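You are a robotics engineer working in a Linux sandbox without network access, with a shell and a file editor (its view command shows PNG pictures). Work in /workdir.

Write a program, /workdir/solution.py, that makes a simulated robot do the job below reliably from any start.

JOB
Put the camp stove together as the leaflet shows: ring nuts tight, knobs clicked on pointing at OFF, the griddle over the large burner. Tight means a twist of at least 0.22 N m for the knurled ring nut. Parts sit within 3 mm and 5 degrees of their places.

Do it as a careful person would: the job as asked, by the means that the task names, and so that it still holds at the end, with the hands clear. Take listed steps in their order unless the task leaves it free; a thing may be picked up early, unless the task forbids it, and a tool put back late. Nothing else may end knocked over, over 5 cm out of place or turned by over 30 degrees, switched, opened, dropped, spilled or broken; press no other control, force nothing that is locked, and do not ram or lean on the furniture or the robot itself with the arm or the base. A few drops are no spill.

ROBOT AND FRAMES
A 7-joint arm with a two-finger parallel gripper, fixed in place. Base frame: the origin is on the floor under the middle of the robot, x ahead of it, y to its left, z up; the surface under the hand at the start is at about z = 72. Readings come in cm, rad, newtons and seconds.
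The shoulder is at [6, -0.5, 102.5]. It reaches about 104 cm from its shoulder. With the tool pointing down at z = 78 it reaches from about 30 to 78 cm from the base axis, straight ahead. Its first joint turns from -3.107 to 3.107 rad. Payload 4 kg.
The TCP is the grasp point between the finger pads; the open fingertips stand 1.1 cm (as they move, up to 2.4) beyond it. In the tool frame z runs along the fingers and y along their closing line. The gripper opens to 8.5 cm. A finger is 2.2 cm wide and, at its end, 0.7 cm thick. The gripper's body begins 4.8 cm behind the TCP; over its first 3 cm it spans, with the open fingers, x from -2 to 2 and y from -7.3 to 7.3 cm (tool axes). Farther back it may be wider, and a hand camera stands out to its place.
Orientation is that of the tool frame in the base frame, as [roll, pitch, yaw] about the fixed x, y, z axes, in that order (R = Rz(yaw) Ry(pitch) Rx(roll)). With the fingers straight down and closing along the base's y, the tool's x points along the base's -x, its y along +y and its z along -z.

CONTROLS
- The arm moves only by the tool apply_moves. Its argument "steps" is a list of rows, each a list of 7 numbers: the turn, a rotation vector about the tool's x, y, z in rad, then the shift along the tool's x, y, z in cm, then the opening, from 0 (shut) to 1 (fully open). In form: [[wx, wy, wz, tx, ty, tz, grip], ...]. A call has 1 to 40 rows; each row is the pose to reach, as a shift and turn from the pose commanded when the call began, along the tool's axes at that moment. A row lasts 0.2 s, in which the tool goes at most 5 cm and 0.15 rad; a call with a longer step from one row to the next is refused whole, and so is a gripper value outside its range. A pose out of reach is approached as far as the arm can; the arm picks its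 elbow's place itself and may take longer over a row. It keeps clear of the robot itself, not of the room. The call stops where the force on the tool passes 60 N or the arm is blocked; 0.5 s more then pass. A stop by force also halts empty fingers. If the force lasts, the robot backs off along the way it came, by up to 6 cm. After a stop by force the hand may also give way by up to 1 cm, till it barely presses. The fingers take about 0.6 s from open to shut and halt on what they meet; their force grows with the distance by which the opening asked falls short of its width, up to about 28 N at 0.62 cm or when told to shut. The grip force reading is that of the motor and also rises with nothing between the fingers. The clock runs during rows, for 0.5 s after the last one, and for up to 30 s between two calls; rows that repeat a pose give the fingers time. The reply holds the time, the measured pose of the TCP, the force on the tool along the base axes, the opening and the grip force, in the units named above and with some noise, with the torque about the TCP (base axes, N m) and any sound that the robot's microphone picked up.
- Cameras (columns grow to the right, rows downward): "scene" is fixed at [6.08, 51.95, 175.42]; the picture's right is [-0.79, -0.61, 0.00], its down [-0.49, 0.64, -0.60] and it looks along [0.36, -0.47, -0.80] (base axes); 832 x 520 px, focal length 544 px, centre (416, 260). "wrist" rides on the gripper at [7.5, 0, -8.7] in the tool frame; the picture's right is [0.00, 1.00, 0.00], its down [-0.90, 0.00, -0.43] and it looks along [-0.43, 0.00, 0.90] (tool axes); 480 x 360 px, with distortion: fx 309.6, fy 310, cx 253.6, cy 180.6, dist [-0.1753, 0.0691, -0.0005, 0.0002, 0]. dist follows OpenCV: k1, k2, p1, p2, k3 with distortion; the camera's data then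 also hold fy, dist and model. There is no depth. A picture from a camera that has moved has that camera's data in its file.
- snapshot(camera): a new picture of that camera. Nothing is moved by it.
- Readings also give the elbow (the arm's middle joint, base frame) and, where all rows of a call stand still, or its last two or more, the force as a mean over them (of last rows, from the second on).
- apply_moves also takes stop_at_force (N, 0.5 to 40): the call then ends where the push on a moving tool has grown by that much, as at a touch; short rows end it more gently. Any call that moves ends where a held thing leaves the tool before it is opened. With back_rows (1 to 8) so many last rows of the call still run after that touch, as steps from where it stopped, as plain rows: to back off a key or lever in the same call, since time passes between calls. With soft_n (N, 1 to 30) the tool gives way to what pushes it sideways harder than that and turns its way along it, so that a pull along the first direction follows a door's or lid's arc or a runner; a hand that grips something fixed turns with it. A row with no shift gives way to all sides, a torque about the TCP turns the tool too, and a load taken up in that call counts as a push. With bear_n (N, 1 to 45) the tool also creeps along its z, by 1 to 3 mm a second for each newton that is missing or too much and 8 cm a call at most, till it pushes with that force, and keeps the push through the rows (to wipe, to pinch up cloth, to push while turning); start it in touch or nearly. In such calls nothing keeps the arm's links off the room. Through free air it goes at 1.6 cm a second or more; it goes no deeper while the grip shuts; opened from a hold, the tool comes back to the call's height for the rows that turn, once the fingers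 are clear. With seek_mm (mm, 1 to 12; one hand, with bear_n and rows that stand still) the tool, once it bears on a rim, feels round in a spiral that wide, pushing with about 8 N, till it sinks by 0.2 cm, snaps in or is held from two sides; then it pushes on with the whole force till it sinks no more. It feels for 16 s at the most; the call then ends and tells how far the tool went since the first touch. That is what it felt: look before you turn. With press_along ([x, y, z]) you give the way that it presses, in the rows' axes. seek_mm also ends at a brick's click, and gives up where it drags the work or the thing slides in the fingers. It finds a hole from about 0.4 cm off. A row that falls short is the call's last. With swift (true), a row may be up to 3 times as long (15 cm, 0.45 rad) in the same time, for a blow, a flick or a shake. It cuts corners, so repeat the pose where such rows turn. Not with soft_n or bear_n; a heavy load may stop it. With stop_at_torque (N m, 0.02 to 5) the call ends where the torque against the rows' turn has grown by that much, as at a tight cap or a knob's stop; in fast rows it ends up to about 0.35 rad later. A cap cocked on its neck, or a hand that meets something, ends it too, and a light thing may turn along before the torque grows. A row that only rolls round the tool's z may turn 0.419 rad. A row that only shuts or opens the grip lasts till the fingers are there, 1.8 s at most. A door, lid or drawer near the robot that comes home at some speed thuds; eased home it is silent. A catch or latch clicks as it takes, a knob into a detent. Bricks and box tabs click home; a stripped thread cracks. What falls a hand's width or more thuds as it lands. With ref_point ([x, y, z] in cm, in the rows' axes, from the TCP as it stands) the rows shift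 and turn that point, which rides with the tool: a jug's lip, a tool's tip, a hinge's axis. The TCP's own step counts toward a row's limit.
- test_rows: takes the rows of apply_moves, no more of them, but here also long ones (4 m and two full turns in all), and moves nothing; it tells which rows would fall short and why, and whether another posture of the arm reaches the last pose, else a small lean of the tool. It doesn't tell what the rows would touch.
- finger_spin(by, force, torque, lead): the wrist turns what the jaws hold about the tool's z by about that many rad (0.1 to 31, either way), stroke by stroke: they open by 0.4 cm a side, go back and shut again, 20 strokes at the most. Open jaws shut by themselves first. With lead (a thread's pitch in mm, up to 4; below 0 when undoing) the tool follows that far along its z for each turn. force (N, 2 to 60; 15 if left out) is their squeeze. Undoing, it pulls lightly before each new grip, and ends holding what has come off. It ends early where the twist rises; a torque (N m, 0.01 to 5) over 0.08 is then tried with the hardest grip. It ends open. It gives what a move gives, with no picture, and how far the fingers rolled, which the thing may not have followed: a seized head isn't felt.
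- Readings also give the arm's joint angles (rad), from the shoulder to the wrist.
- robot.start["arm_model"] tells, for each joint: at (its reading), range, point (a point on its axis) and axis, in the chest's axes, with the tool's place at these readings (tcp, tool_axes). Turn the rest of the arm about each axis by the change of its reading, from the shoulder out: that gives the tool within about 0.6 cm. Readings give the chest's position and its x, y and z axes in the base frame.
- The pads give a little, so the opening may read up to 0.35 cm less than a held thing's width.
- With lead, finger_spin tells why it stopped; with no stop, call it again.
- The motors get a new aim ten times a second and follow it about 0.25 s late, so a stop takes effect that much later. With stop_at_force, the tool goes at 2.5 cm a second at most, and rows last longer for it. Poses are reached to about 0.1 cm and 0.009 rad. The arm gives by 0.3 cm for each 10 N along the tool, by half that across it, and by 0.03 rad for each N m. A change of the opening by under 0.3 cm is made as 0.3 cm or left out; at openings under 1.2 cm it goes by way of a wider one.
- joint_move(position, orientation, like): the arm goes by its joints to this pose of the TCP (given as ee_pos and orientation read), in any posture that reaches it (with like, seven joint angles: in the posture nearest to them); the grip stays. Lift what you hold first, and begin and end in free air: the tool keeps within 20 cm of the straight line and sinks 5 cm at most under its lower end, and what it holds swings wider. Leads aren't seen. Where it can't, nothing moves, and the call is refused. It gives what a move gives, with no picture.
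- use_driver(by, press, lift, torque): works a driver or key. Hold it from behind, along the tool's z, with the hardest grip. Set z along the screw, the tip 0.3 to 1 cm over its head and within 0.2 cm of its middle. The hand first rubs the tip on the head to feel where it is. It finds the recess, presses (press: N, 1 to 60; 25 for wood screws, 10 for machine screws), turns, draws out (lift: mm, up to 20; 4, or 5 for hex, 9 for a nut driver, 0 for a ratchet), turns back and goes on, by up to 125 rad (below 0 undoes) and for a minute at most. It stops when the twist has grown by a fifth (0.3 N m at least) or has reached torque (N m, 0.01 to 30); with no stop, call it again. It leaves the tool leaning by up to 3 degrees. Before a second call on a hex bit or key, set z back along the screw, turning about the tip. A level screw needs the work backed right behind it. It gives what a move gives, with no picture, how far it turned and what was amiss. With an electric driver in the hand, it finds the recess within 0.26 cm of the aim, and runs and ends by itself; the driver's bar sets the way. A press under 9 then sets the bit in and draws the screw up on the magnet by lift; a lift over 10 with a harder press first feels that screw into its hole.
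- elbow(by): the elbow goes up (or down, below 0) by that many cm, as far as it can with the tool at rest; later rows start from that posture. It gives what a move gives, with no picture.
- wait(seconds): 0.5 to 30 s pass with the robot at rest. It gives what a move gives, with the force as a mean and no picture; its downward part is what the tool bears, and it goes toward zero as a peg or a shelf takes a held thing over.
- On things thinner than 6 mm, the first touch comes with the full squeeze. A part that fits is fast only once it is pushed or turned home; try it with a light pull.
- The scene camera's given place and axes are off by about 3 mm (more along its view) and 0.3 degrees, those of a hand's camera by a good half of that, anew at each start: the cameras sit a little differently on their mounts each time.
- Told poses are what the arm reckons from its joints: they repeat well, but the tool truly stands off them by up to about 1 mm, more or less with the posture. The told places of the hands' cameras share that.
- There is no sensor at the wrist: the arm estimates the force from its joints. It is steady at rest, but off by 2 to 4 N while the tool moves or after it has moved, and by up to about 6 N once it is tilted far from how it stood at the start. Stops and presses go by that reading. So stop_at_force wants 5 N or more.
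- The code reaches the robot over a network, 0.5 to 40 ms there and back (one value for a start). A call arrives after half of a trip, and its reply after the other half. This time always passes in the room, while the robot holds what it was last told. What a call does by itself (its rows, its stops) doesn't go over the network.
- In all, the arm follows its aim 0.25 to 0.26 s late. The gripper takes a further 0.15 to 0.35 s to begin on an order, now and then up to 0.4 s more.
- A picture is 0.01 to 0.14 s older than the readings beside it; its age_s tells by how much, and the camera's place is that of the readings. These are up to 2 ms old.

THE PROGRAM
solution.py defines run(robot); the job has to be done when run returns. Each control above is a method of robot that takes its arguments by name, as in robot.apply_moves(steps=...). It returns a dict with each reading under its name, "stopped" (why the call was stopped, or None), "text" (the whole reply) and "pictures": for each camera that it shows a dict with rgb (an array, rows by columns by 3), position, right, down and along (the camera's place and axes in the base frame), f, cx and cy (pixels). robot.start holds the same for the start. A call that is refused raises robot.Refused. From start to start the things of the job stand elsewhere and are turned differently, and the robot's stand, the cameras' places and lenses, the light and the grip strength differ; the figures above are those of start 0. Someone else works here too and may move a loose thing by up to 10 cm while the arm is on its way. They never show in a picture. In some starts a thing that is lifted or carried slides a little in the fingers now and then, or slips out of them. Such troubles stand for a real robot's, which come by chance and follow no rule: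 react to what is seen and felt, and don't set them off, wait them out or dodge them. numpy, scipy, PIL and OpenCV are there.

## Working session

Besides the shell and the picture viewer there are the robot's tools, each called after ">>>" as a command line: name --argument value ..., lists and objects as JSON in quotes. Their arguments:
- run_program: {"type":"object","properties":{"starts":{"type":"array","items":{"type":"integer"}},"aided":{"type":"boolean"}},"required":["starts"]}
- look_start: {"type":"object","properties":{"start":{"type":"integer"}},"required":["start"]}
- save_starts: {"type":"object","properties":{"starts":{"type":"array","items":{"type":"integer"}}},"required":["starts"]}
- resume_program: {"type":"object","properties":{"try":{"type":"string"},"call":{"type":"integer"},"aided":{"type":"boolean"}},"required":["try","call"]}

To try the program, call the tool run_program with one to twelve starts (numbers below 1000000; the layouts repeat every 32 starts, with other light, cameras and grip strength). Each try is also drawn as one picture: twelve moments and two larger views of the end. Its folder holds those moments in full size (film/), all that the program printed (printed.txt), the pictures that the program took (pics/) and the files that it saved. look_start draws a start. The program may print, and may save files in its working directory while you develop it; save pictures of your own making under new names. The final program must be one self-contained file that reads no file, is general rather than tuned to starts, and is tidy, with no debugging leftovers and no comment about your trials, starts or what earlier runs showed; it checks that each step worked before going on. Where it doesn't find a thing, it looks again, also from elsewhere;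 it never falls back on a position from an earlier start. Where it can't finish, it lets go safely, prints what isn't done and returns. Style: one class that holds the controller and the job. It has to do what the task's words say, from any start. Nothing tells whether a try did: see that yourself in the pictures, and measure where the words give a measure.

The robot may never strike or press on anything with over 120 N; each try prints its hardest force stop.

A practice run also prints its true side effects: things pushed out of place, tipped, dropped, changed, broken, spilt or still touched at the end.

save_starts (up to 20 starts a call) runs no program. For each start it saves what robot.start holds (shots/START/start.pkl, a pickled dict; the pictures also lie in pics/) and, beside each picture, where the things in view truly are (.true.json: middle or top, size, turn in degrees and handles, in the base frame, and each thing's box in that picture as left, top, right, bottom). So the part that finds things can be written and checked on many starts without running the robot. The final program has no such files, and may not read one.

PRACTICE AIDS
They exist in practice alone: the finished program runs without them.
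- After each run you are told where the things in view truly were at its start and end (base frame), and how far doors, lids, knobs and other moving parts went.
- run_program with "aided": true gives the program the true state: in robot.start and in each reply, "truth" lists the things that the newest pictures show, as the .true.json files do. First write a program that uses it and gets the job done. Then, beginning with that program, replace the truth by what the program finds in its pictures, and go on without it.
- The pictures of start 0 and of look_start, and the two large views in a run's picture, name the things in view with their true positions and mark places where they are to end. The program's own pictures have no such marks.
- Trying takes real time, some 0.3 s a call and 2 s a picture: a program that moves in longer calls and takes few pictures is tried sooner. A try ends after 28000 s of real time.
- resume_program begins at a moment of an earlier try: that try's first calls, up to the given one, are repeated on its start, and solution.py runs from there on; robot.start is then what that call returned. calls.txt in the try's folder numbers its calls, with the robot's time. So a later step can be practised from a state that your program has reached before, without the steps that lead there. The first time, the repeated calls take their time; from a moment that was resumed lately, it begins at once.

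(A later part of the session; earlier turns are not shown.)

View /workdir/tmp/a.png

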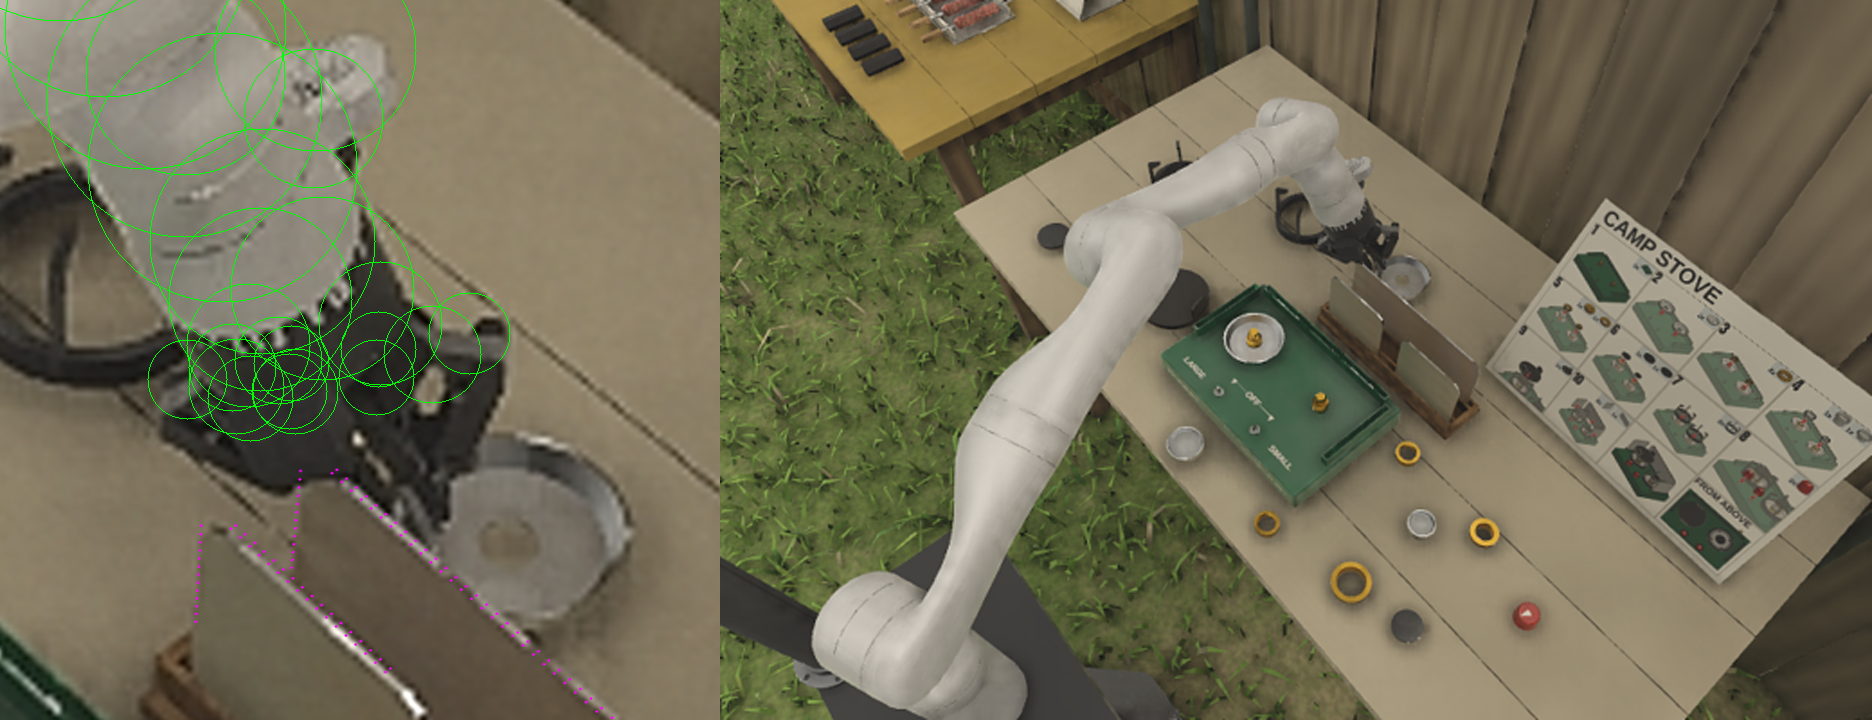

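```bash
cd /workdir; ls; ls runs tools src; wc -l src/*; cat src/10_geometry.py src/20_outlines.py src/25_hand.py
```

```text
pics
runs
shots
solution.py
src
start0
tmp
tools
runs:
002_start1
004_start3
005_start3
006_start3
007_start3
008_start3
009_start0
009_start1
009_start10
009_start13
009_start16
009_start19
009_start20
009_start28
009_start30
009_start4
009_start5
009_start9
010_start0
010_start12
010_start19
010_start25
010_start4
011_start0
011_start12
011_start19
011_start25
011_start4
011_start8
012_start19
013_start19
014_start19

src:
10_geometry.py
20_outlines.py
25_hand.py
30_vision.py
35_fixtures.py
40_space.py
45_steps.py
50_job.py

tools:
base.py
build.py
c1.py
cal1.py
dbg.py
ex1.py
ex2.py
ex3.py
ex4.py
ex5.py
ex6.py
geo.py
h.py
handbox.py
k1.py
lay.py
meas1.py
meas2.py
meas3.py
mont.py
r1.py
r2.py
t1.py
t10.py
t11.py
t2.py
t3.py
t4.py
t5.py
t6.py
t7.py
t8.py
t9.py
v.py
z.py
   79 src/10_geometry.py
  128 src/20_outlines.py
   24 src/25_hand.py
  225 src/30_vision.py
   83 src/35_fixtures.py
  200 src/40_space.py
   94 src/45_steps.py
  479 src/50_job.py
 1312 total
"""Assembles the camp stove in the order of its leaflet.

Lengths are in cm and angles in rad. Poses are 4 x 4 matrices; a part's origin is the middle of its
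underside. The stove's origin is the middle of its deck, x toward the small burner, y to the back.
"""
import itertools
import math
from types import SimpleNamespace

import cv2
import numpy as np
from scipy import ndimage
from scipy.spatial.transform import Rotation

PI = math.pi
UP = np.array([0.0, 0.0, 1.0])
TABLE_Z = 72.0


# ------------------------------------------------------------------ poses

def shift(x=0.0, y=0.0, z=0.0):
    pose = np.eye(4)
    pose[:3, 3] = x, y, z
    return pose


def turn(x=0.0, y=0.0, z=0.0):
    pose = np.eye(4)
    pose[:3, :3] = cv2.Rodrigues(np.array([x, y, z], float))[0]
    return pose


def nudge(step):
    return shift(*step[:3]) @ turn(*step[3:])


def standing(x, y, z, yaw=0.0):
    return shift(x, y, z) @ turn(z=yaw)


def inverse(pose):
    return np.linalg.inv(pose)


def carry(pose, points):
    return points @ pose[:3, :3].T + pose[:3, 3]


def wrap(angle, period=2 * PI):
    return (angle + period / 2) % period - period / 2


def yaw_of(pose):
    return math.atan2(pose[1, 0] - pose[0, 1], pose[0, 0] + pose[1, 1])


def tilt_of(pose):
    return math.acos(min(1.0, pose[2, 2]))


def rotvec_of(pose):
    return Rotation.from_matrix(pose[:3, :3]).as_rotvec()


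def apart(a, b):
    """Distance of two poses as seen from above."""
    return float(np.hypot(*(a[:2, 3] - b[:2, 3])))


def alike(a, b, distance, angle):
    change = inverse(a) @ b
    return np.linalg.norm(change[:3, 3]) < distance and np.linalg.norm(rotvec_of(change)) < angle


def corners(x0, x1, y0, y1, z0, z1):
    return np.array([(x, y, z) for x in (x0, x1) for y in (y0, y1) for z in (z0, z1)], float)


# ------------------------------------------------------------------ outlines
# An outline has one row for each edge point: its place, the edge's direction, and a direction
# that must face the camera for the point to be seen.

def circle(radius, z, side='all', at=(0.0, 0.0)):
    """A level circle, seen all round or only on its 'near' or its 'far' side."""
    count = int(np.clip(18 * radius, 16, 64))
    angle = np.arange(count) * 2 * PI / count
    out = np.c_[np.cos(angle), np.sin(angle), np.zeros(count)]
    facing = {'all': 0 * out + UP, 'near': out, 'far': -out}[side]
    return np.c_[out * radius + (*at, z), np.cross(UP, out), facing]


def line(start, end, facing=UP, spacing=0.5):
    start, end = np.array(start, float), np.array(end, float)
    length = np.linalg.norm(end - start)
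    count = max(2, round(length / spacing))
    share = (np.arange(count)[:, None] + 1) / (count + 1)
    return np.c_[start + share * (end - start), np.tile([*(end - start) / length, *facing], (count, 1))]


def polygon(points, spacing=0.5):
    return np.vstack([line(a, b, UP, spacing) for a, b in zip(points, points[1:] + points[:1])])


def rectangle(x0, x1, y0, y1, z, spacing=0.5):
    return polygon([(x0, y0, z), (x1, y0, z), (x1, y1, z), (x0, y1, z)], spacing)


def block_outline(half_x, half_y, bottom, top, spacing):
    """The silhouette of a block: top edges on the far sides, bottom edges on the near ones."""
    edges = []
    for out, reach, half in (((1, 0), half_x, half_y), ((-1, 0), half_x, half_y),
                             ((0, 1), half_y, half_x), ((0, -1), half_y, half_x)):
        out = np.array([*out, 0.0])
        along = np.cross(UP, out) * half
        for z, facing in ((top, -out), (bottom, out)):
            middle = out * reach + UP * z
            edges.append(line(middle - along, middle + along, facing, spacing))
    return np.vstack(edges)


def placed(pose, outline):
    axes = pose[:3, :3].T
    return np.c_[carry(pose, outline[:, :3]), outline[:, 3:6] @ axes, outline[:, 6:] @ axes]


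def repeated(outline, times):
    return np.vstack([placed(turn(z=2 * PI * k / times), outline) for k in range(times)])


def shield_outline(length):
    half, corner = length / 2, 1.2
    edges = [line((corner - half, y, 10), (half - corner, y, 10)) for y in (-0.11, 0.11)]
    for x in (-half, half):
        for side in (-1, 1):
            y = 0.11 * side
            edges.append(line((x, y, 2.5), (x, y, 10 - corner), (0, -side, 0)))
    return np.vstack(edges)


def kind_of(name, colour, radius, height, circles, patch, marks=None, symmetry=0):
    """Describes a round part.

    patch is the inner radius and the height of its coloured face; marks show its yaw, and repeat
    symmetry times in a turn.
    """
    rounds = np.vstack([circle(*c) for c in circles])
    marks = None if marks is None else repeated(marks, symmetry)
    return SimpleNamespace(
        name=name, family=name.split()[-1], colour=colour, radius=radius, height=height,
        patch=patch, face=circle((radius + patch[0]) / 2, patch[1])[:, :3], rounds=rounds,
        marks=marks, symmetry=symmetry, outline=rounds if marks is None else np.vstack([rounds, marks]))


def cup_kind(size, r):
    return kind_of(f'{size} burner cup', 'silver', r, 2.5,
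                   [(r, 2.5), (r - 0.25, 2.5), (r - 0.43, 1.7, 'far')], (0.0, 2.3))


def ring_kind(size, r):
    return kind_of(f'{size} flame ring', 'brass', r, 1.5,
                   [(r, 1.5), (r - 0.66, 1.5), (r, 0.6, 'near')], (r - 0.7, 1.3))


def top_kind(size, r):
    return kind_of(f'{size} burner top', 'dark', r, 1.3, [(r, 1.17, 'far'), (r, 0.5, 'near')], (0.0, 0.9))


def shield_kind(size, length):
    return SimpleNamespace(name=f'{size} wind shield', family='shield', radius=length / 2, height=10.0,
                           symmetry=2, outline=shield_outline(length))


BOWL = kind_of('drip bowl', 'silver', 4.4, 1.4, [(4.4, 1.4), (4.13, 1.4), (1.16, 0.28)], (1.2, 1.0))
NUT = kind_of('ring nut', 'brass', 1.7, 1.1, [(1.7, 1.1), (1.27, 1.1), (1.7, 0.0, 'near')], (1.05, 0.9))
CUPS = cup_kind('large', 2.6), cup_kind('small', 1.9)
RINGS = ring_kind('large', 2.6), ring_kind('small', 1.9)
TOPS = top_kind('large', 2.7), top_kind('small', 2.0)
SUPPORT = kind_of('pan support', 'dark', 5.2, 6.6,
                  [(5.2, 1.55, 'far'), (4.47, 1.55, 'near'), (5.2, 0.0, 'near'), (4.47, 0.0, 'far')],
                  (4.4, 0.8), rectangle(3.1, 5.15, -0.225, 0.225, 6.6, 0.25), 4)
KNOB = kind_of('knob', 'red', 1.6, 2.17, [(1.39, 2.04, 'far'), (1.6, 0.0, 'near')], (0.4, 1.1),
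               polygon([(1.2, 0, 2.17), (-0.12, 0.4, 2.17), (-0.12, -0.4, 2.17)], 0.15), 1)
GRIDDLE = kind_of('griddle', 'dark', 5.7, 3.6, [(5.7, 1.0, 'far'), (5.7, 0.0, 'near')], (0.0, 0.5),
                  rectangle(4.98, 5.38, -1.1, 1.1, 3.6, 0.2), 2)
SHORT_SHIELD, LONG_SHIELD = shield_kind('short', 11.0), shield_kind('long', 25.0)
CONTRASTS = {'brass': (1, 0, -1), 'red': (1, -1, 0), 'silver': (-1, 0, 1), 'dark': (-0.5, -0.5, 0)}
ROUND_KINDS = [BOWL, NUT, *CUPS, *RINGS, *TOPS, SUPPORT, KNOB, GRIDDLE]

DECK_Z = TABLE_Z + 5.0
POSTS = (-7.2, 1.5), (7.2, 1.5)
SPINDLES = (-4.0, -7.7), (4.0, -7.7)
STOVE_BODY = block_outline(14.95, 9.95, -4.9, -0.1, 1.0)
STOVE_POSTS = np.vstack([circle(0.6, 2.9, at=at) for at in POSTS])
STOVE_WASHERS = np.vstack([circle(0.7, 0.3, at=at) for at in SPINDLES])
STOVE_ARROWS = np.vstack([polygon([(x, -5.5, 0), (x + 0.35, -4.54, 0), (x - 0.35, -4.54, 0)], 0.2)
                          for x, _ in SPINDLES])

RACK_BLOCK = block_outline(14.1, 3.6, 0.0, 2.2, 1.0)
RACK_SLOTS = ((SHORT_SHIELD, shift(-7.35, -2.0, 1.0)), (SHORT_SHIELD, shift(7.35, -2.0, 1.0)),
              (LONG_SHIELD, shift(0.0, 2.2, 1.0)))
FULL_RACK = np.vstack([RACK_BLOCK, *(placed(slot, kind.outline) for kind, slot in RACK_SLOTS)])

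LEAFLET_BOARD = shift(z=0.2) @ turn(x=math.radians(60.5))
LEAFLET = placed(LEAFLET_BOARD, rectangle(-20.8, 20.8, 0.0, 30.3, 0.0, 1.0))


# ------------------------------------------------------------------ the hand

FULL_OPENING = 8.5
CAMERA_IN_HAND = np.array([7.5, 0.0, -8.7])
CAMERA_SLANT = math.atan2(0.43, 0.90)


def fingertip(width):
    """How far the fingertips stand beyond the TCP at an opening."""
    return math.sqrt(5.5 ** 2 - ((width - 1.3) / 2) ** 2) - 3.09


def finger_hulls(width):
    """Convex pieces of both fingers, in the tool frame."""
    tip, gap = fingertip(width), width / 2
    pad = np.vstack([corners(-1.1, 1.1, gap, gap + 0.75, tip - 0.1, tip),
                     corners(-1.1, 1.1, gap, gap + 1.45, tip - 4.0, tip - 3.8)])
    knuckle = np.vstack([corners(-1.4, 1.4, gap + 0.3, gap + 1.7, tip - 4.0, tip - 3.8),
                         corners(-2.0, 2.0, gap + 0.1, gap + 3.0, tip - 6.2, tip - 5.0)])
    link = np.vstack([corners(-2.0, 2.0, gap + 0.1, gap + 3.0, tip - 6.2, tip - 5.0),
                      corners(-2.0, 2.0, 0.6, 6.3 + 0.12 * width, -7.8, -6.5)])
    return [hull * (1, side, 1) for side in (-1, 1) for hull in (pad, knuckle, link)]
```

```bash
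cd /workdir; cat src/30_vision.py src/35_fixtures.py
```

```text
# ------------------------------------------------------------------ vision

def make_view(picture, mount):
    """A picture with its camera; mount corrects the told place of the camera."""
    told = shift(*picture['position'])
    u, _, vt = np.linalg.svd(np.array([picture['right'], picture['down'], picture['along']], float).T)
    told[:3, :3] = u @ vt
    rgb = cv2.GaussianBlur(np.asarray(picture['rgb'], np.float32), (0, 0), 0.7)
    clear = np.zeros(rgb.shape[:2], np.float32)
    clear[3:-3, 3:-3] = 1
    return SimpleNamespace(
        rgb=rgb, tone=np.sqrt(rgb / rgb.mean()), clear=clear, fields={}, told=told, pose=told @ mount,
        focal=np.array([picture['f'], picture.get('fy', picture['f'])]),
        centre=np.array([picture['cx'], picture['cy']]) - 0.5, lens=picture.get('dist', (0.0,) * 5))


def project(view, points):
    local = (points - view.pose[:3, 3]) @ view.pose[:3, :3]
    depth = np.maximum(local[..., 2], 0.3 * np.hypot(local[..., 0], local[..., 1]) + 1e-6)
    x, y = local[..., 0] / depth, local[..., 1] / depth
    k1, k2, p1, p2, k3 = view.lens
    r2 = x * x + y * y
    gain = 1 + r2 * (k1 + r2 * (k2 + r2 * k3))
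    return np.stack([x * gain + 2 * p1 * x * y + p2 * (r2 + 2 * x * x),
                     y * gain + 2 * p2 * x * y + p1 * (r2 + 2 * y * y)], -1) * view.focal + view.centre


def sample(image, pixels, method=cv2.INTER_LINEAR):
    """Image values at the given pixels; zero outside the picture."""
    grid = np.ascontiguousarray(pixels if pixels.ndim == 3 else pixels[None], np.float32)
    return cv2.remap(image, grid, None, method).reshape(pixels.shape[:-1] + image.shape[2:])


def blank_out(view, points, grow=5):
    """Marks the part of a view that a convex body hides."""
    hull = cv2.convexHull(project(view, points).round().astype(np.int32))
    cv2.fillConvexPoly(view.clear, hull, 0)
    cv2.polylines(view.clear, [hull], True, 0, grow)


def level_grid(middle, half, cell, z):
    steps = np.arange(-half, half, cell)
    x, y = np.meshgrid(middle[0] + steps, middle[1] + steps)
    return np.stack([x, y, np.full_like(x, z)], -1)


def edge_field(tone, faint=0.012):
    """Edge directions as doubled angles, of nearly unit length wherever an edge is distinct."""
    dx, dy = (cv2.Sobel(tone, cv2.CV_32F, *order, scale=0.125) for order in ((1, 0), (0, 1)))
    xx, yy, xy = (dx * dx).mean(2), (dy * dy).mean(2), (dx * dy).mean(2)
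    return np.dstack([xx - yy, 2 * xy]) / (xx + yy + faint ** 2)[..., None]


def image_edges(view, points, directions):
    """The pixels of edge points and the normals of the edges in the picture."""
    pixels = project(view, points)
    along = project(view, points + 0.02 * directions) - pixels
    along /= np.linalg.norm(along, axis=-1, keepdims=True) + 1e-9
    return pixels, np.stack([along[..., 1], -along[..., 0]], -1)


def ranked(views, outline, poses, blur=1.0):
    """The poses, sorted by how well the outline agrees with the edges in the views."""
    poses = np.asarray(poses)
    axes = poses[:, :3, :3].transpose(0, 2, 1)
    points, directions, facing = (outline[:, k:k + 3] @ axes for k in (0, 3, 6))
    points += poses[:, None, :3, 3]
    score = np.zeros(len(poses))
    for view in views:
        if blur not in view.fields:
            view.fields[blur] = cv2.GaussianBlur(edge_field(view.tone) * view.clear[..., None], (0, 0), blur)
        pixels, normal = image_edges(view, points, directions)
        field = sample(view.fields[blur], pixels)
        nx, ny = normal[..., 0], normal[..., 1]
        seen = ((view.pose[:3, 3] - points) * facing).sum(-1) > 0
        score += ((field[..., 0] * (nx * nx - ny * ny) + field[..., 1] * 2 * nx * ny) * seen).sum(1)
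    return poses[np.argsort(-score)]


def poses_around(pose, *spans):
    """A grid of poses; each span is (axis from 0 to 5, half width, step) in the pose's own axes."""
    steps = [np.linspace(-half, half, 2 * round(half / step) + 1) for _, half, step in spans]
    grid = np.zeros((math.prod(map(len, steps)), 6))
    grid[:, [span[0] for span in spans]] = np.stack(np.meshgrid(*steps), -1).reshape(len(grid), -1)
    moves = np.tile(np.eye(4), (len(grid), 1, 1))
    moves[:, :3, :3] = Rotation.from_rotvec(grid[:, 3:]).as_matrix()
    moves[:, :3, 3] = grid[:, :3]
    return pose @ moves


def match_edges(view, outline, reach):
    """For the visible points of a placed outline: how far off the picture's edge is, in pixels."""
    points = outline[:, :3]
    pixels, normal = image_edges(view, points, outline[:, 3:6])
    facing = ((view.pose[:3, 3] - points) * outline[:, 6:]).sum(1) > 0
    seen = facing & (sample(view.clear, pixels) > 0.99)
    if not seen.any():
        return None
    points, pixels, normal = points[seen], pixels[seen], normal[seen]
    offsets = np.arange(-reach - 0.75, reach + 0.76, 0.25)
    across = pixels[:, None] + offsets[:, None] * normal[:, None]
    along = (normal[:, ::-1] * (1, -1))[:, None]
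    strips = [sample(view.tone, across + k * along, cv2.INTER_CUBIC) for k in (-1, 0, 1)]
    profile = sum(strips) / 3
    slope = np.sqrt(((profile[:, 4:] - profile[:, :-4]) ** 2).mean(2))
    askew = ((strips[2] - strips[0])[:, 3:-3] ** 2).mean(2)
    left, middle, right, offsets = slope[:, :-2], slope[:, 1:-1], slope[:, 2:], offsets[3:-3]
    peaks = np.where((middle >= left) & (middle > right), middle * np.exp(-(offsets / reach) ** 2), 0)
    pick = np.arange(len(points)), peaks.argmax(1)
    left, middle, right = left[pick], middle[pick], right[pick]
    gap = offsets[pick[1]] + 0.125 * np.clip((left - right) / np.minimum(left - 2 * middle + right, -1e-9), -1, 1)
    pull = np.stack([((project(view, points + 0.01 * axis) - pixels) * normal).sum(1) / 0.01
                     for axis in np.eye(3)], 1)
    return SimpleNamespace(points=points, gap=gap, pull=pull, facing=facing.sum(),
                           trust=(peaks[pick] > 0) * middle ** 2 / (middle ** 2 + askew[pick] + 0.012 ** 2))


def leverage(match, frame):
    """How the matched points move across their edges when they are nudged along a frame's axes."""
    axes = frame[:3, :3]
    return np.c_[match.pull @ axes, np.cross(match.points - frame[:3, 3], match.pull) @ axes]


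def fit(views, outline, pose, spread, reach=3.0, mount_spread=(0,) * 6):
    """Fits an outline to the edges in the views.

    spread gives the doubt about the pose along and about its own axes; mount_spread frees the
    camera's mount in the same way. Returns the pose, the share of the visible outline that lies
    on edges (match), the share of the outline that is visible (seen) and the mount's correction.
    """
    spread = np.array([*spread, *mount_spread], float)
    total, mount = np.zeros(12), np.eye(4)
    views = [SimpleNamespace(**vars(view)) for view in views]
    for width in (reach, reach, (reach + 1.5) / 2, 1.5, 1.5, 1.5, 1.5):
        edges = placed(pose, outline)
        found = [(view, match) for view in views for match in [match_edges(view, edges, width)] if match]
        if not found:
            return SimpleNamespace(pose=pose, match=0.0, seen=0.0, mount=mount)
        rows = np.vstack([np.c_[leverage(match, pose), -leverage(match, view.pose)] for view, match in found])
        rows *= spread
        gap, trust = (np.concatenate([getattr(match, key) for _, match in found]) for key in ('gap', 'trust'))
        step = np.zeros(12)
        for _ in range(3):
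            weight = trust / (1 + ((gap - rows @ step) / (0.35 * width)) ** 2)
            step = np.linalg.solve((rows.T * weight) @ rows + np.eye(12), (rows.T * weight) @ gap - total)
        total += step
        pose, remount = pose @ nudge(step[:6] * spread[:6]), nudge(step[6:] * spread[6:])
        mount = mount @ remount
        for view in views:
            view.pose = view.pose @ remount
    return SimpleNamespace(pose=pose, match=float(np.mean(trust / (1 + (gap / 0.9) ** 4))), mount=mount,
                           seen=len(gap) / sum(match.facing for _, match in found))


def colours_at(view, points):
    pixels = project(view, points)
    return sample(view.rgb, pixels)[sample(view.clear, pixels) > 0.99] + 1


def looks_like(view, kind, pose):
    """Whether a part at the pose has its kind's colour, and plain table round it."""
    face = colours_at(view, carry(pose, kind.face))
    rim = placed(pose, circle(kind.radius + 1.5, 0.0, 'far'))
    behind = ((view.pose[:3, 3] - rim[:, :3]) * rim[:, 6:]).sum(1) > 0
    around = colours_at(view, rim[:, :3] + behind[:, None] * UP * kind.patch[1])
    if min(len(face), len(around)) < 6:
        return False
    pale = around[around.sum(1) >= np.median(around.sum(1))]
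    table = np.median(pale, axis=0)
    if np.mean(np.abs(np.log(pale / table)).max(1) < 0.12) < 0.6 or not table[0] > 1.02 * table[2]:
        return False
    red, green, blue = np.median(face, axis=0) / table
    if green < 0.65 * red:
        return kind.colour == 'red'
    if blue < 0.75 * red:
        return kind.colour == 'brass'
    return blue > red and {'dark': green < 0.8, 'silver': green > 0.66}.get(kind.colour, False)


def colour_peaks(view, kind, middle, half, cell):
    """Places on the table where a patch of the kind's size and colour stands out."""
    inner, height = kind.patch
    grid = level_grid(middle, half, cell, TABLE_Z + height)
    pixels = project(view, grid)
    clear = (sample(view.clear, pixels) > 0.99).astype(np.float32)
    channel = np.log(sample(view.rgb, pixels) + 8) @ np.float32(CONTRASTS[kind.colour]) * clear
    size = math.ceil((kind.radius + 1.5) / cell)
    radius = np.hypot(*np.mgrid[-size:size + 1, -size:size + 1]) * cell
    face = (radius >= inner) & (radius <= kind.radius)
    around = ~face & (np.abs(radius - kind.radius) > 0.4) & (radius < kind.radius + 1.5)
    cover, means = 1.0, []
    for zone in (face, around):
        zone = np.float32(zone / zone.sum())
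        share = cv2.filter2D(clear, -1, zone)
        means.append(cv2.filter2D(channel, -1, zone) / (share + 1e-6))
        cover = np.minimum(cover, share)
    score = (means[0] - means[1]) * (cover > 0.45)
    peaks = (score == ndimage.maximum_filter(score, size)) & (score > 0.05)
    return grid[peaks][np.argsort(-score[peaks])[:14], :2]


def refine_part(views, kind, pose, slack=0.9):
    """Fits a part that stands upright near the pose, and finds its yaw if it has one."""
    pose = ranked(views, kind.rounds, poses_around(pose, (0, slack, 0.15), (1, slack, 0.15)))[0]
    found = fit(views, kind.rounds, pose, (1, 1, 0, 0, 0, 0), 2.0)
    if kind.symmetry and found.match > 0.4:
        pose = ranked(views, kind.marks, poses_around(found.pose, (5, PI / kind.symmetry, 0.03)))[0]
        found.pose = fit(views, kind.outline, pose, (1, 1, 0, 0, 0, 0.3), 2.0).pose
    return found


def spot_parts(view, kinds):
    """The round parts that may be standing on the table in a view; a place may get several kinds."""
    eye, gaze = view.pose[:3, 3], view.pose[:3, 2]
    distance = (eye[2] - TABLE_Z) / max(-gaze[2], 0.5)
    parts = []
    for kind in kinds:
        for x, y in colour_peaks(view, kind, eye + gaze * distance, min(distance, 60.0), 0.3):
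            if looks_like(view, kind, shift(x, y, TABLE_Z)):
                found = refine_part([view], kind, shift(x, y, TABLE_Z))
                if found.match > 0.45 and found.seen > 0.7 and looks_like(view, kind, found.pose):
                    parts.append(SimpleNamespace(kind=kind, pose=found.pose, match=found.match, seen=found.seen))
    return parts


def make_mosaic(views, z=TABLE_Z + 3, cell=0.5):
    """The logarithm of the colours round the robot as seen from above, the steepest view counting most."""
    grid = level_grid((36.0, 0.0), 100.0, cell, z)
    total, weights = 0.0, 0.0
    for view in views:
        pixels, rays = project(view, grid), view.pose[:3, 3] - grid
        weight = (sample(view.clear, pixels) > 0.99) * (rays[..., 2] / np.linalg.norm(rays, axis=2)) ** 8
        total, weights = total + np.log(sample(view.rgb, pixels) + 8) * weight[..., None], weights + weight
    colour = np.float32(total / (weights[..., None] + 1e-12))
    green, known = colour @ np.float32([-2, 1, 1]), weights > 0
    return SimpleNamespace(grid=grid, cell=cell, colour=colour, known=known, green=green - np.median(green[known]))


def box_distance(points, pose, half):
    """Signed distance of points from a box about a pose; with two half sizes, as seen from above."""
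    beyond = np.abs(carry(inverse(pose), points)[..., :len(half)]) - half
    return np.linalg.norm(np.maximum(beyond, 0), axis=-1) + np.minimum(beyond.max(-1), 0)


def find_patch(mosaic, channel, half):
    """The pose on the table, good to half a turn, of the rectangle that stands out most in a channel."""
    offsets = level_grid((0, 0), math.ceil(np.hypot(*half) + 4), mosaic.cell, 0.0)
    best = -np.inf, None
    for yaw in np.arange(0, PI, PI / 24):
        distance = box_distance(offsets, turn(z=yaw), half)
        patch, around = distance < 0, (distance > 0.5) & (distance < 4)
        kernel = np.float32(patch / patch.sum() - 0.6 * around / around.sum())
        score = cv2.filter2D(np.float32(channel * mosaic.known), -1, kernel, borderType=cv2.BORDER_CONSTANT)
        if score.max() > best[0]:
            best = score.max(), standing(*mosaic.grid.reshape(-1, 3)[score.argmax(), :2], TABLE_Z, yaw)
    return best[1]


def find_table(mosaic, stove):
    """The table's convex outline, from the colour that surrounds the stove, and that colour's greenness."""
    distance = box_distance(mosaic.grid, stove, (15, 10))
    around = mosaic.known & (distance > 3) & (distance < 14)
    light = mosaic.colour.mean(2)
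    around &= light > np.median(light[around])
    offset = mosaic.colour - np.median(mosaic.colour[around], axis=0)
    alike = mosaic.known & (np.ptp(offset, axis=2) < 0.08) & (np.abs(offset[..., 1]) < 0.35)
    labels, _ = ndimage.label(ndimage.binary_opening(alike, iterations=3))
    touching = np.bincount(labels[around], minlength=labels.max() + 1) > 40
    touching[0] = False
    hull = cv2.convexHull(np.float32(mosaic.grid[touching[labels], :2]))
    return hull, float(np.median(mosaic.green[around]))


def inside(hull, points):
    """How far points lie inside a convex outline."""
    corner = hull[:, 0].astype(float)
    side = np.roll(corner, -1, axis=0) - corner
    inward = side[:, ::-1] * (-1, 1) / np.linalg.norm(side, axis=1, keepdims=True)
    return (points[..., :2] @ inward.T - (corner * inward).sum(1)).min(-1)


def lock_on(views, outline, guesses, slack, slack_yaw):
    """Fits a big standing thing that lies within the slack of one of the guessed poses."""
    coarse = (0, slack[0], 0.7), (1, slack[1], 0.5), (5, slack_yaw, 0.035)
    fine = (0, 0.6, 0.3), (1, 0.4, 0.2), (5, 0.03, 0.015)
    results = []
    for guess in guesses:
        tried = []
        for pose in ranked(views, outline[::max(1, len(outline) // 110)], poses_around(guess, *coarse), 2.0)[:300]:
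            if len(tried) < 4 and all(apart(pose, other) > 1.2 for other in tried):
                tried.append(pose)
                pose = ranked(views, outline, poses_around(pose, *fine))[0]
                results.append(fit(views, outline, pose, (1, 1, 0, 0, 0, 0.1)))
    return max(results, key=lambda found: found.match * math.sqrt(found.seen))


def both_ways(pose):
    return [pose, pose @ turn(z=PI)]


def facing_views(views, pose, count=3):
    """The views that have the pose nearest to their middle."""
    def off_centre(view):
        ray = pose[:3, 3] - view.pose[:3, 3]
        return -(ray @ view.pose[:3, 2]) / np.linalg.norm(ray)
    return sorted(views, key=off_centre)[:count]
```

```bash
cd /workdir; cat src/40_space.py src/45_steps.py
```

```text
# ------------------------------------------------------------------ reach and paths

SHOULDER = np.array([6.0, 0.0, 102.5])
UPPER_ARM, FOREARM, WRIST_TO_TCP = 42.08, 31.43, 30.95
LONGEST_SPAN, MOST_BEND, MOST_ROLL = 72.3, 1.95, 2.45


def tool_pose(yaw, pitch=0.0, lean=0.0):
    """Fingers down, the camera's side toward yaw; pitch swings the tips to that side, lean across it."""
    return turn(z=yaw) @ turn(y=-pitch) @ turn(x=PI + lean)


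def camera_pose(target, distance, slant, yaw):
    """The tool pose whose camera looks at a point; with a slant above 0 it stands toward yaw from it."""
    pose = tool_pose(yaw, CAMERA_SLANT - slant)
    gaze = np.array([-math.sin(CAMERA_SLANT), 0.0, math.cos(CAMERA_SLANT)])
    return shift(*target) @ pose @ shift(*(-CAMERA_IN_HAND - distance * gaze))


def azimuth_of(points):
    return np.arctan2(points[..., 1] - SHOULDER[1], points[..., 0] - SHOULDER[0])


def around_arm(radius, azimuth, z):
    return np.array([SHOULDER[0] + radius * math.cos(azimuth), SHOULDER[1] + radius * math.sin(azimuth), z])


def wrist_of(poses):
    """The wrist's place relative to the shoulder."""
    return poses[..., :3, 3] - WRIST_TO_TCP * poses[..., :3, 2] - SHOULDER


def roll_of(poses):
    """The tool's yaw relative to the direction in which the arm reaches out."""
    yaw = np.arctan2(poses[..., 1, 0] + poses[..., 0, 1], poses[..., 0, 0] - poses[..., 1, 1])
    return wrap(yaw - azimuth_of(poses[..., :3, 3]))


def reach_margin(poses):
    """Roughly how many cm the tool poses lie inside the arm's reach."""
    wrist = wrist_of(poses)
    span, outward = np.linalg.norm(wrist, axis=-1), np.hypot(wrist[..., 0], wrist[..., 1])
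    fold = np.clip((FOREARM ** 2 + span ** 2 - UPPER_ARM ** 2) / (2 * FOREARM * span), -1, 1)
    rise = np.arctan2(wrist[..., 2], outward) - np.arccos(fold)
    axis = poses[..., :3, 2]
    along = np.cos(rise) * (wrist[..., :2] * axis[..., :2]).sum(-1) / outward + np.sin(rise) * axis[..., 2]
    return np.min([LONGEST_SPAN - span, span - 25.0, outward - 14.0,
                   20 * (MOST_BEND - np.arccos(np.clip(along, -1, 1))),
                   10 * (MOST_ROLL - np.abs(roll_of(poses)))], axis=0)


def within_reach(poses):
    """The poses, drawn in toward the arm where they lie too far out."""
    poses, wrist = np.array(poses), wrist_of(poses)
    outward = np.hypot(wrist[..., 0], wrist[..., 1])
    excess = np.maximum(outward - np.sqrt(np.maximum(LONGEST_SPAN ** 2 - wrist[..., 2] ** 2, 0)), 0)
    poses[..., :2, 3] -= wrist[..., :2] * (excess / outward)[..., None]
    return poses


def to_polar(pose):
    """Radius, azimuth, height and roll of a tool pose, and its lean about two axes."""
    place, roll = pose[:3, 3], roll_of(pose)
    lean = rotvec_of(turn(z=-roll - azimuth_of(place)) @ pose @ turn(x=PI))
    return np.array([np.hypot(*(place - SHOULDER)[:2]), azimuth_of(place), place[2], roll, *lean[:2]])


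def swing(start, end):
    """The path between two polar poses, as a function of shares from 0 to 1."""
    def path(shares):
        return within_reach(np.array([
            standing(*around_arm(radius, azimuth, z), azimuth + roll) @ turn(lean_x, lean_y) @ turn(x=PI)
            for radius, azimuth, z, roll, lean_x, lean_y in start + np.outer(shares, end - start)]))
    return path


def straight(start, end):
    """The straight path between two poses, as a function of shares from 0 to 1."""
    move = inverse(start) @ end
    step = np.r_[move[:3, 3], rotvec_of(move)]
    return lambda shares: np.array([start @ nudge(share * step) for share in shares])


def paced(path, stride):
    """Poses along a path, one for each row of a move, with a gentle start and stop."""
    shares = np.linspace(0, 1, 41)
    poses = path(shares)
    moves = inverse(poses[:-1]) @ poses[1:]
    rows = np.maximum(np.linalg.norm(moves[:, :3, 3], axis=1) / stride,
                      Rotation.from_matrix(moves[:, :3, :3]).magnitude() / 0.135)
    rows = np.r_[0, np.cumsum(rows + 1e-9)]
    speeds = np.zeros(0)
    while speeds.sum() < rows[-1]:
        count = np.arange(len(speeds) + 1) + 1
        speeds = np.minimum(np.minimum(count, count[::-1]) / 3, 1)
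    return path(np.interp(np.cumsum(speeds) / speeds.sum() * rows[-1], rows, shares))


# ------------------------------------------------------------------ clearance
# Obstacles are boxes and upright cylinders; the hand and what it holds are sets of spheres.

def box(pose, half_x, half_y, bottom, top):
    return SimpleNamespace(pose=pose @ shift(z=(bottom + top) / 2), half=(half_x, half_y, (top - bottom) / 2))


def cylinder(pose, radius, top):
    return SimpleNamespace(pose=pose @ shift(z=top / 2), half=(radius, top / 2))


def solids_of(kind, pose):
    if kind.family == 'shield':
        return [box(pose, kind.radius, 0.2, 0.0, kind.height)]
    if kind is SUPPORT:
        prongs = [box(pose @ turn(z=k * PI / 2) @ shift(4.15), 1.05, 0.25, 0.0, kind.height) for k in range(4)]
        return [cylinder(pose, kind.radius, 1.55), *prongs]
    if kind is GRIDDLE:
        ears = [box(pose @ shift(x), 0.3, 1.6, 0.0, kind.height) for x in (-5.2, 5.2)]
        return [cylinder(pose, kind.radius, 1.1), *ears]
    return [cylinder(pose, kind.radius, kind.height)]


def deck_solids(stove):
    """The shield channels and the spindles."""
    return [box(stove @ shift(y=8.7), 13.1, 0.7, 0.0, 1.8),
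            *(box(stove @ shift(x, 1.9), 0.7, 6.1, 0.0, 1.8) for x in (-14.0, 14.0)),
            *(cylinder(stove @ shift(*at), 0.7, 1.4) for at in SPINDLES)]


def near(solids, pose):
    """The solids that a hand working at the pose could touch."""
    return [solid for solid in solids if apart(solid.pose, pose) < 30 + max(solid.half)]


def overlap(part, other):
    return apart(part.pose, other.pose) < 0.7 * (part.kind.radius + other.kind.radius)


def hand_spheres(width):
    """Rows of x, y, z and radius in the tool frame."""
    tip, gap = fingertip(width), width / 2
    half = []
    for depth in (0.4, 1.1, 1.9, 2.7, 3.5):
        radius = 0.38 + 0.09 * depth
        half += [(side * (1.1 - radius), gap + radius, tip - depth, radius) for side in (-1, 0, 1)]
    fold = 0.8 - 0.094 * width
    for x in (-0.6, 0.6):
        half += [(x, gap + 1.2, tip - 4.6, 1.0), (x, gap + 1.7, tip - 5.9, 1.4), (x, 1.6, -6.4, 1.5)]
    half += [(0, 2.7 + 3.15 * math.cos(fold), -9.2 + 3.15 * math.sin(fold), 1.6), (0, 3.6, -6.4, 1.9),
             (0, 2.4, -8.6, 2.4), (0, 1.1, -11.0, 3.5), (5.7, 2.3, -16.3, 3.8),
             (-4.9, 0.8, -12.1, 1.6), (-4.9, 0.8, -13.9, 1.6)]
    middle = [(8.3, 0, -10.0, 2.8), (0, 0, -14.0, 4.2), *((0, 0, z, 4.9) for z in (-18, -21.5, -25, -28.5, -32))]
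    return np.vstack([half, np.array(half) * (1, -1, 1, 1), middle])


def underside_spheres(kind, pose):
    """Spheres over the underside of a part at a pose."""
    if kind.family == 'shield':
        points = np.outer(np.linspace(0.2 - kind.radius, kind.radius - 0.2, 17), (1, 0, 0))
    else:
        points = np.vstack([circle(kind.radius - 0.2, 0.0)[::3, :3], circle(kind.radius / 2, 0.0)[::4, :3], 0 * UP])
    return np.c_[carry(pose, points + 0.2 * UP), np.full(len(points), 0.2)]


def clearance(poses, spheres, solids):
    """For each tool pose, the least distance of the spheres from the solids, up to 5 cm."""
    points = spheres[:, :3] @ np.swapaxes(poses[..., :3, :3], -1, -2) + poses[..., None, :3, 3]
    least = np.full(poses.shape[:-2], 5.0)
    for solid in solids:
        local = np.abs(carry(inverse(solid.pose), points))
        if len(solid.half) == 2:
            local = np.stack([np.hypot(local[..., 0], local[..., 1]), local[..., 2]], -1)
        beyond = local - solid.half
        distance = np.linalg.norm(np.maximum(beyond, 0), axis=-1) + np.minimum(beyond.max(-1), 0)
        least = np.minimum(least, (distance - spheres[:, 3]).min(-1))
    return least


def backed(poses, distances):
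    """Each tool pose drawn back along its own axis by each of the distances."""
    return within_reach(poses[..., None, :, :] @ np.array([shift(z=-d) for d in distances]))


def lifted(poses, heights):
    """Each tool pose raised by each of the heights."""
    return within_reach(np.array([shift(z=h) for h in heights]) @ poses[..., None, :, :])


def pose_costs(poses, opening, solids):
    """How awkward it is to reach, and to leave, each tool pose; infinite where it can't be done."""
    margin = reach_margin(poses)
    costs = np.full(len(poses), np.inf)
    usable = margin >= 0
    if usable.any():
        hand = hand_spheres(opening)
        ways = np.concatenate([backed(poses[usable], (0, 1.5, 3.5, 6, 9)), lifted(poses[usable], (3, 7, 11))], 1)
        room = clearance(ways, hand, solids).min(1)
        costs[usable] = np.where(room > 0.25, 2 * np.maximum(1.6 - room, 0) ** 2, np.inf)
    return costs + 0.05 * np.maximum(3 - margin, 0) ** 2 + 0.05 * roll_of(poses) ** 2


# ------------------------------------------------------------------ grasps and steps

ALL_YAWS = np.arange(24) * PI / 12
LOWEST_TIP = 0.17


def grasp_of(pinch, depth, width, opening, yaw, pitch=0.0, lean=0.0):
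    """A grasp whose pads meet at a point of the part, their tips reaching about depth beyond it."""
    drop = 1.1 * abs(math.sin(pitch))
    depth = min(depth, (pinch[2] - LOWEST_TIP - drop) / math.cos(pitch))
    pose = shift(*pinch) @ tool_pose(yaw, pitch, lean) @ shift(z=depth - fingertip(width))
    return SimpleNamespace(pose=pose, held=inverse(pose), width=width, opening=opening, cost=2.5 * abs(pitch))


def rim_grasps():
    """Pinches of a drip bowl's sloping wall."""
    grasps = []
    for yaw, side, pitch in itertools.product(np.arange(48) * PI / 24, (-1, 1), np.radians((0, -6, 6, 10, 14, 18))):
        pinch = np.array([1.1 * math.sin(pitch), side * 4.04, 1.02 + abs(math.sin(pitch))])
        grasp = grasp_of(carry(turn(z=yaw), pinch), 0.5, 0.35, 1.3, yaw, pitch, -side * math.radians(21.5))
        grasp.cost += 8 * abs(pitch)
        grasps.append(grasp)
    return grasps


def shield_grasps():
    """Pinches of a shield's top edge; one that is taken with a lean comes to lie flat between the pads."""
    grasps = []
    for yaw, lean in itertools.product((0, PI), np.radians(np.arange(-14, 15, 1))):
        grasp = grasp_of((0.0, 0.0, 9.1), 0.9, 0.22, 2.0, yaw, 0.0, lean)
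        grasp.held = grasp_of((0.0, 0.0, 9.1), 0.9, 0.22, 2.0, yaw).held
        grasp.cost = 15 * abs(lean)
        grasps.append(grasp)
    return grasps


def prong_grasps():
    """Pinches of a pan support's prong; pads that close on it askew turn the support into line."""
    grasps = []
    for yaw, skew, pitch in itertools.product(ALL_YAWS[::6], np.radians((0, -10, 10, -20, 20)),
                                              np.radians(np.arange(-8, 57, 4))):
        pinch = carry(turn(z=yaw), np.array([-4.35, 0.0, 5.7]))
        grasp = grasp_of(pinch, 0.9, 0.45, 2.4, yaw + skew, pitch)
        grasp.held = grasp_of(pinch, 0.9, 0.45, 2.4, yaw, pitch).held
        grasp.cost += 5 * abs(skew)
        grasps.append(grasp)
    return grasps


def grasps_for(kind):
    """All the ways to hold a part, as tool poses in its frame."""
    if kind is BOWL:
        return rim_grasps()
    if kind.family == 'shield':
        return shield_grasps()
    if kind is SUPPORT:
        return prong_grasps()
    pitches = np.radians((0, -16, -8, 8, 15, 21, 26, 31, 36, 42))
    if kind is GRIDDLE:
        return [grasp_of((x, 0.0, 2.4), 1.15, 0.4, 2.0, yaw, pitch)
                for x in (-5.18, 5.18) for yaw in (-PI / 2, PI / 2) for pitch in pitches]
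    height, depth = {'nut': (0.7, 0.37), 'cup': (1.9, 0.5), 'ring': (1.05, 0.4), 'top': (0.85, 0.3),
                     'knob': (1.3, 0.6)}[kind.family]
    width = 2.92 if kind is KNOB else 2 * kind.radius
    return [grasp_of((0.0, 0.0, height), depth, width, 2 * kind.radius + 1.4, yaw, pitch)
            for yaw in ALL_YAWS for pitch in pitches]


def step_of(kind, at, height, hover, guide=None, yaws=ALL_YAWS, force=6.0):
    """One part's place on the stove.

    It is lowered from hover cm above that place till it presses with the force; guide is the
    outline, about the deck under it, of what it goes onto.
    """
    return SimpleNamespace(kind=kind, seat=shift(*at, height), hover=hover, yaws=yaws, force=force,
                           guide=None if guide is None else placed(shift(z=-height), guide))


def leaflet_steps():
    post, washer = circle(0.6, 2.9), circle(0.7, 0.3)
    burners = list(zip(POSTS, CUPS, RINGS, TOPS))
    return [
        *(step_of(BOWL, at, 0.0, 3.6, post) for at in POSTS),
        *(step_of(NUT, at, 0.3, 3.3, post) for at in POSTS),
        *(step_of(cup, at, 1.55, 2.2, post) for at, cup, _, _ in burners),
        *(step_of(ring, at, 3.45, 1.6, placed(shift(z=1.55), cup.rounds)) for at, cup, ring, _ in burners),
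        *(step_of(top, at, 4.38, 1.6, placed(shift(z=3.45), ring.rounds)) for at, _, ring, top in burners),
        *(step_of(SUPPORT, at, 0.0, 3.0, BOWL.rounds, ALL_YAWS[3::6]) for at in POSTS),
        *(step_of(KNOB, at, 0.3, 2.0, washer, [PI / 2]) for at in SPINDLES),
        step_of(GRIDDLE, POSTS[0], 5.9, 1.8, None, [-PI / 2, PI / 2]),
        *(step_of(SHORT_SHIELD, (x, 1.9), 0.0, 2.7, None, [-PI / 2, PI / 2], 12.0) for x in (-14.0, 14.0)),
        step_of(LONG_SHIELD, (0.0, 8.7), 0.0, 2.7, None, [0.0, PI], 12.0)]
```

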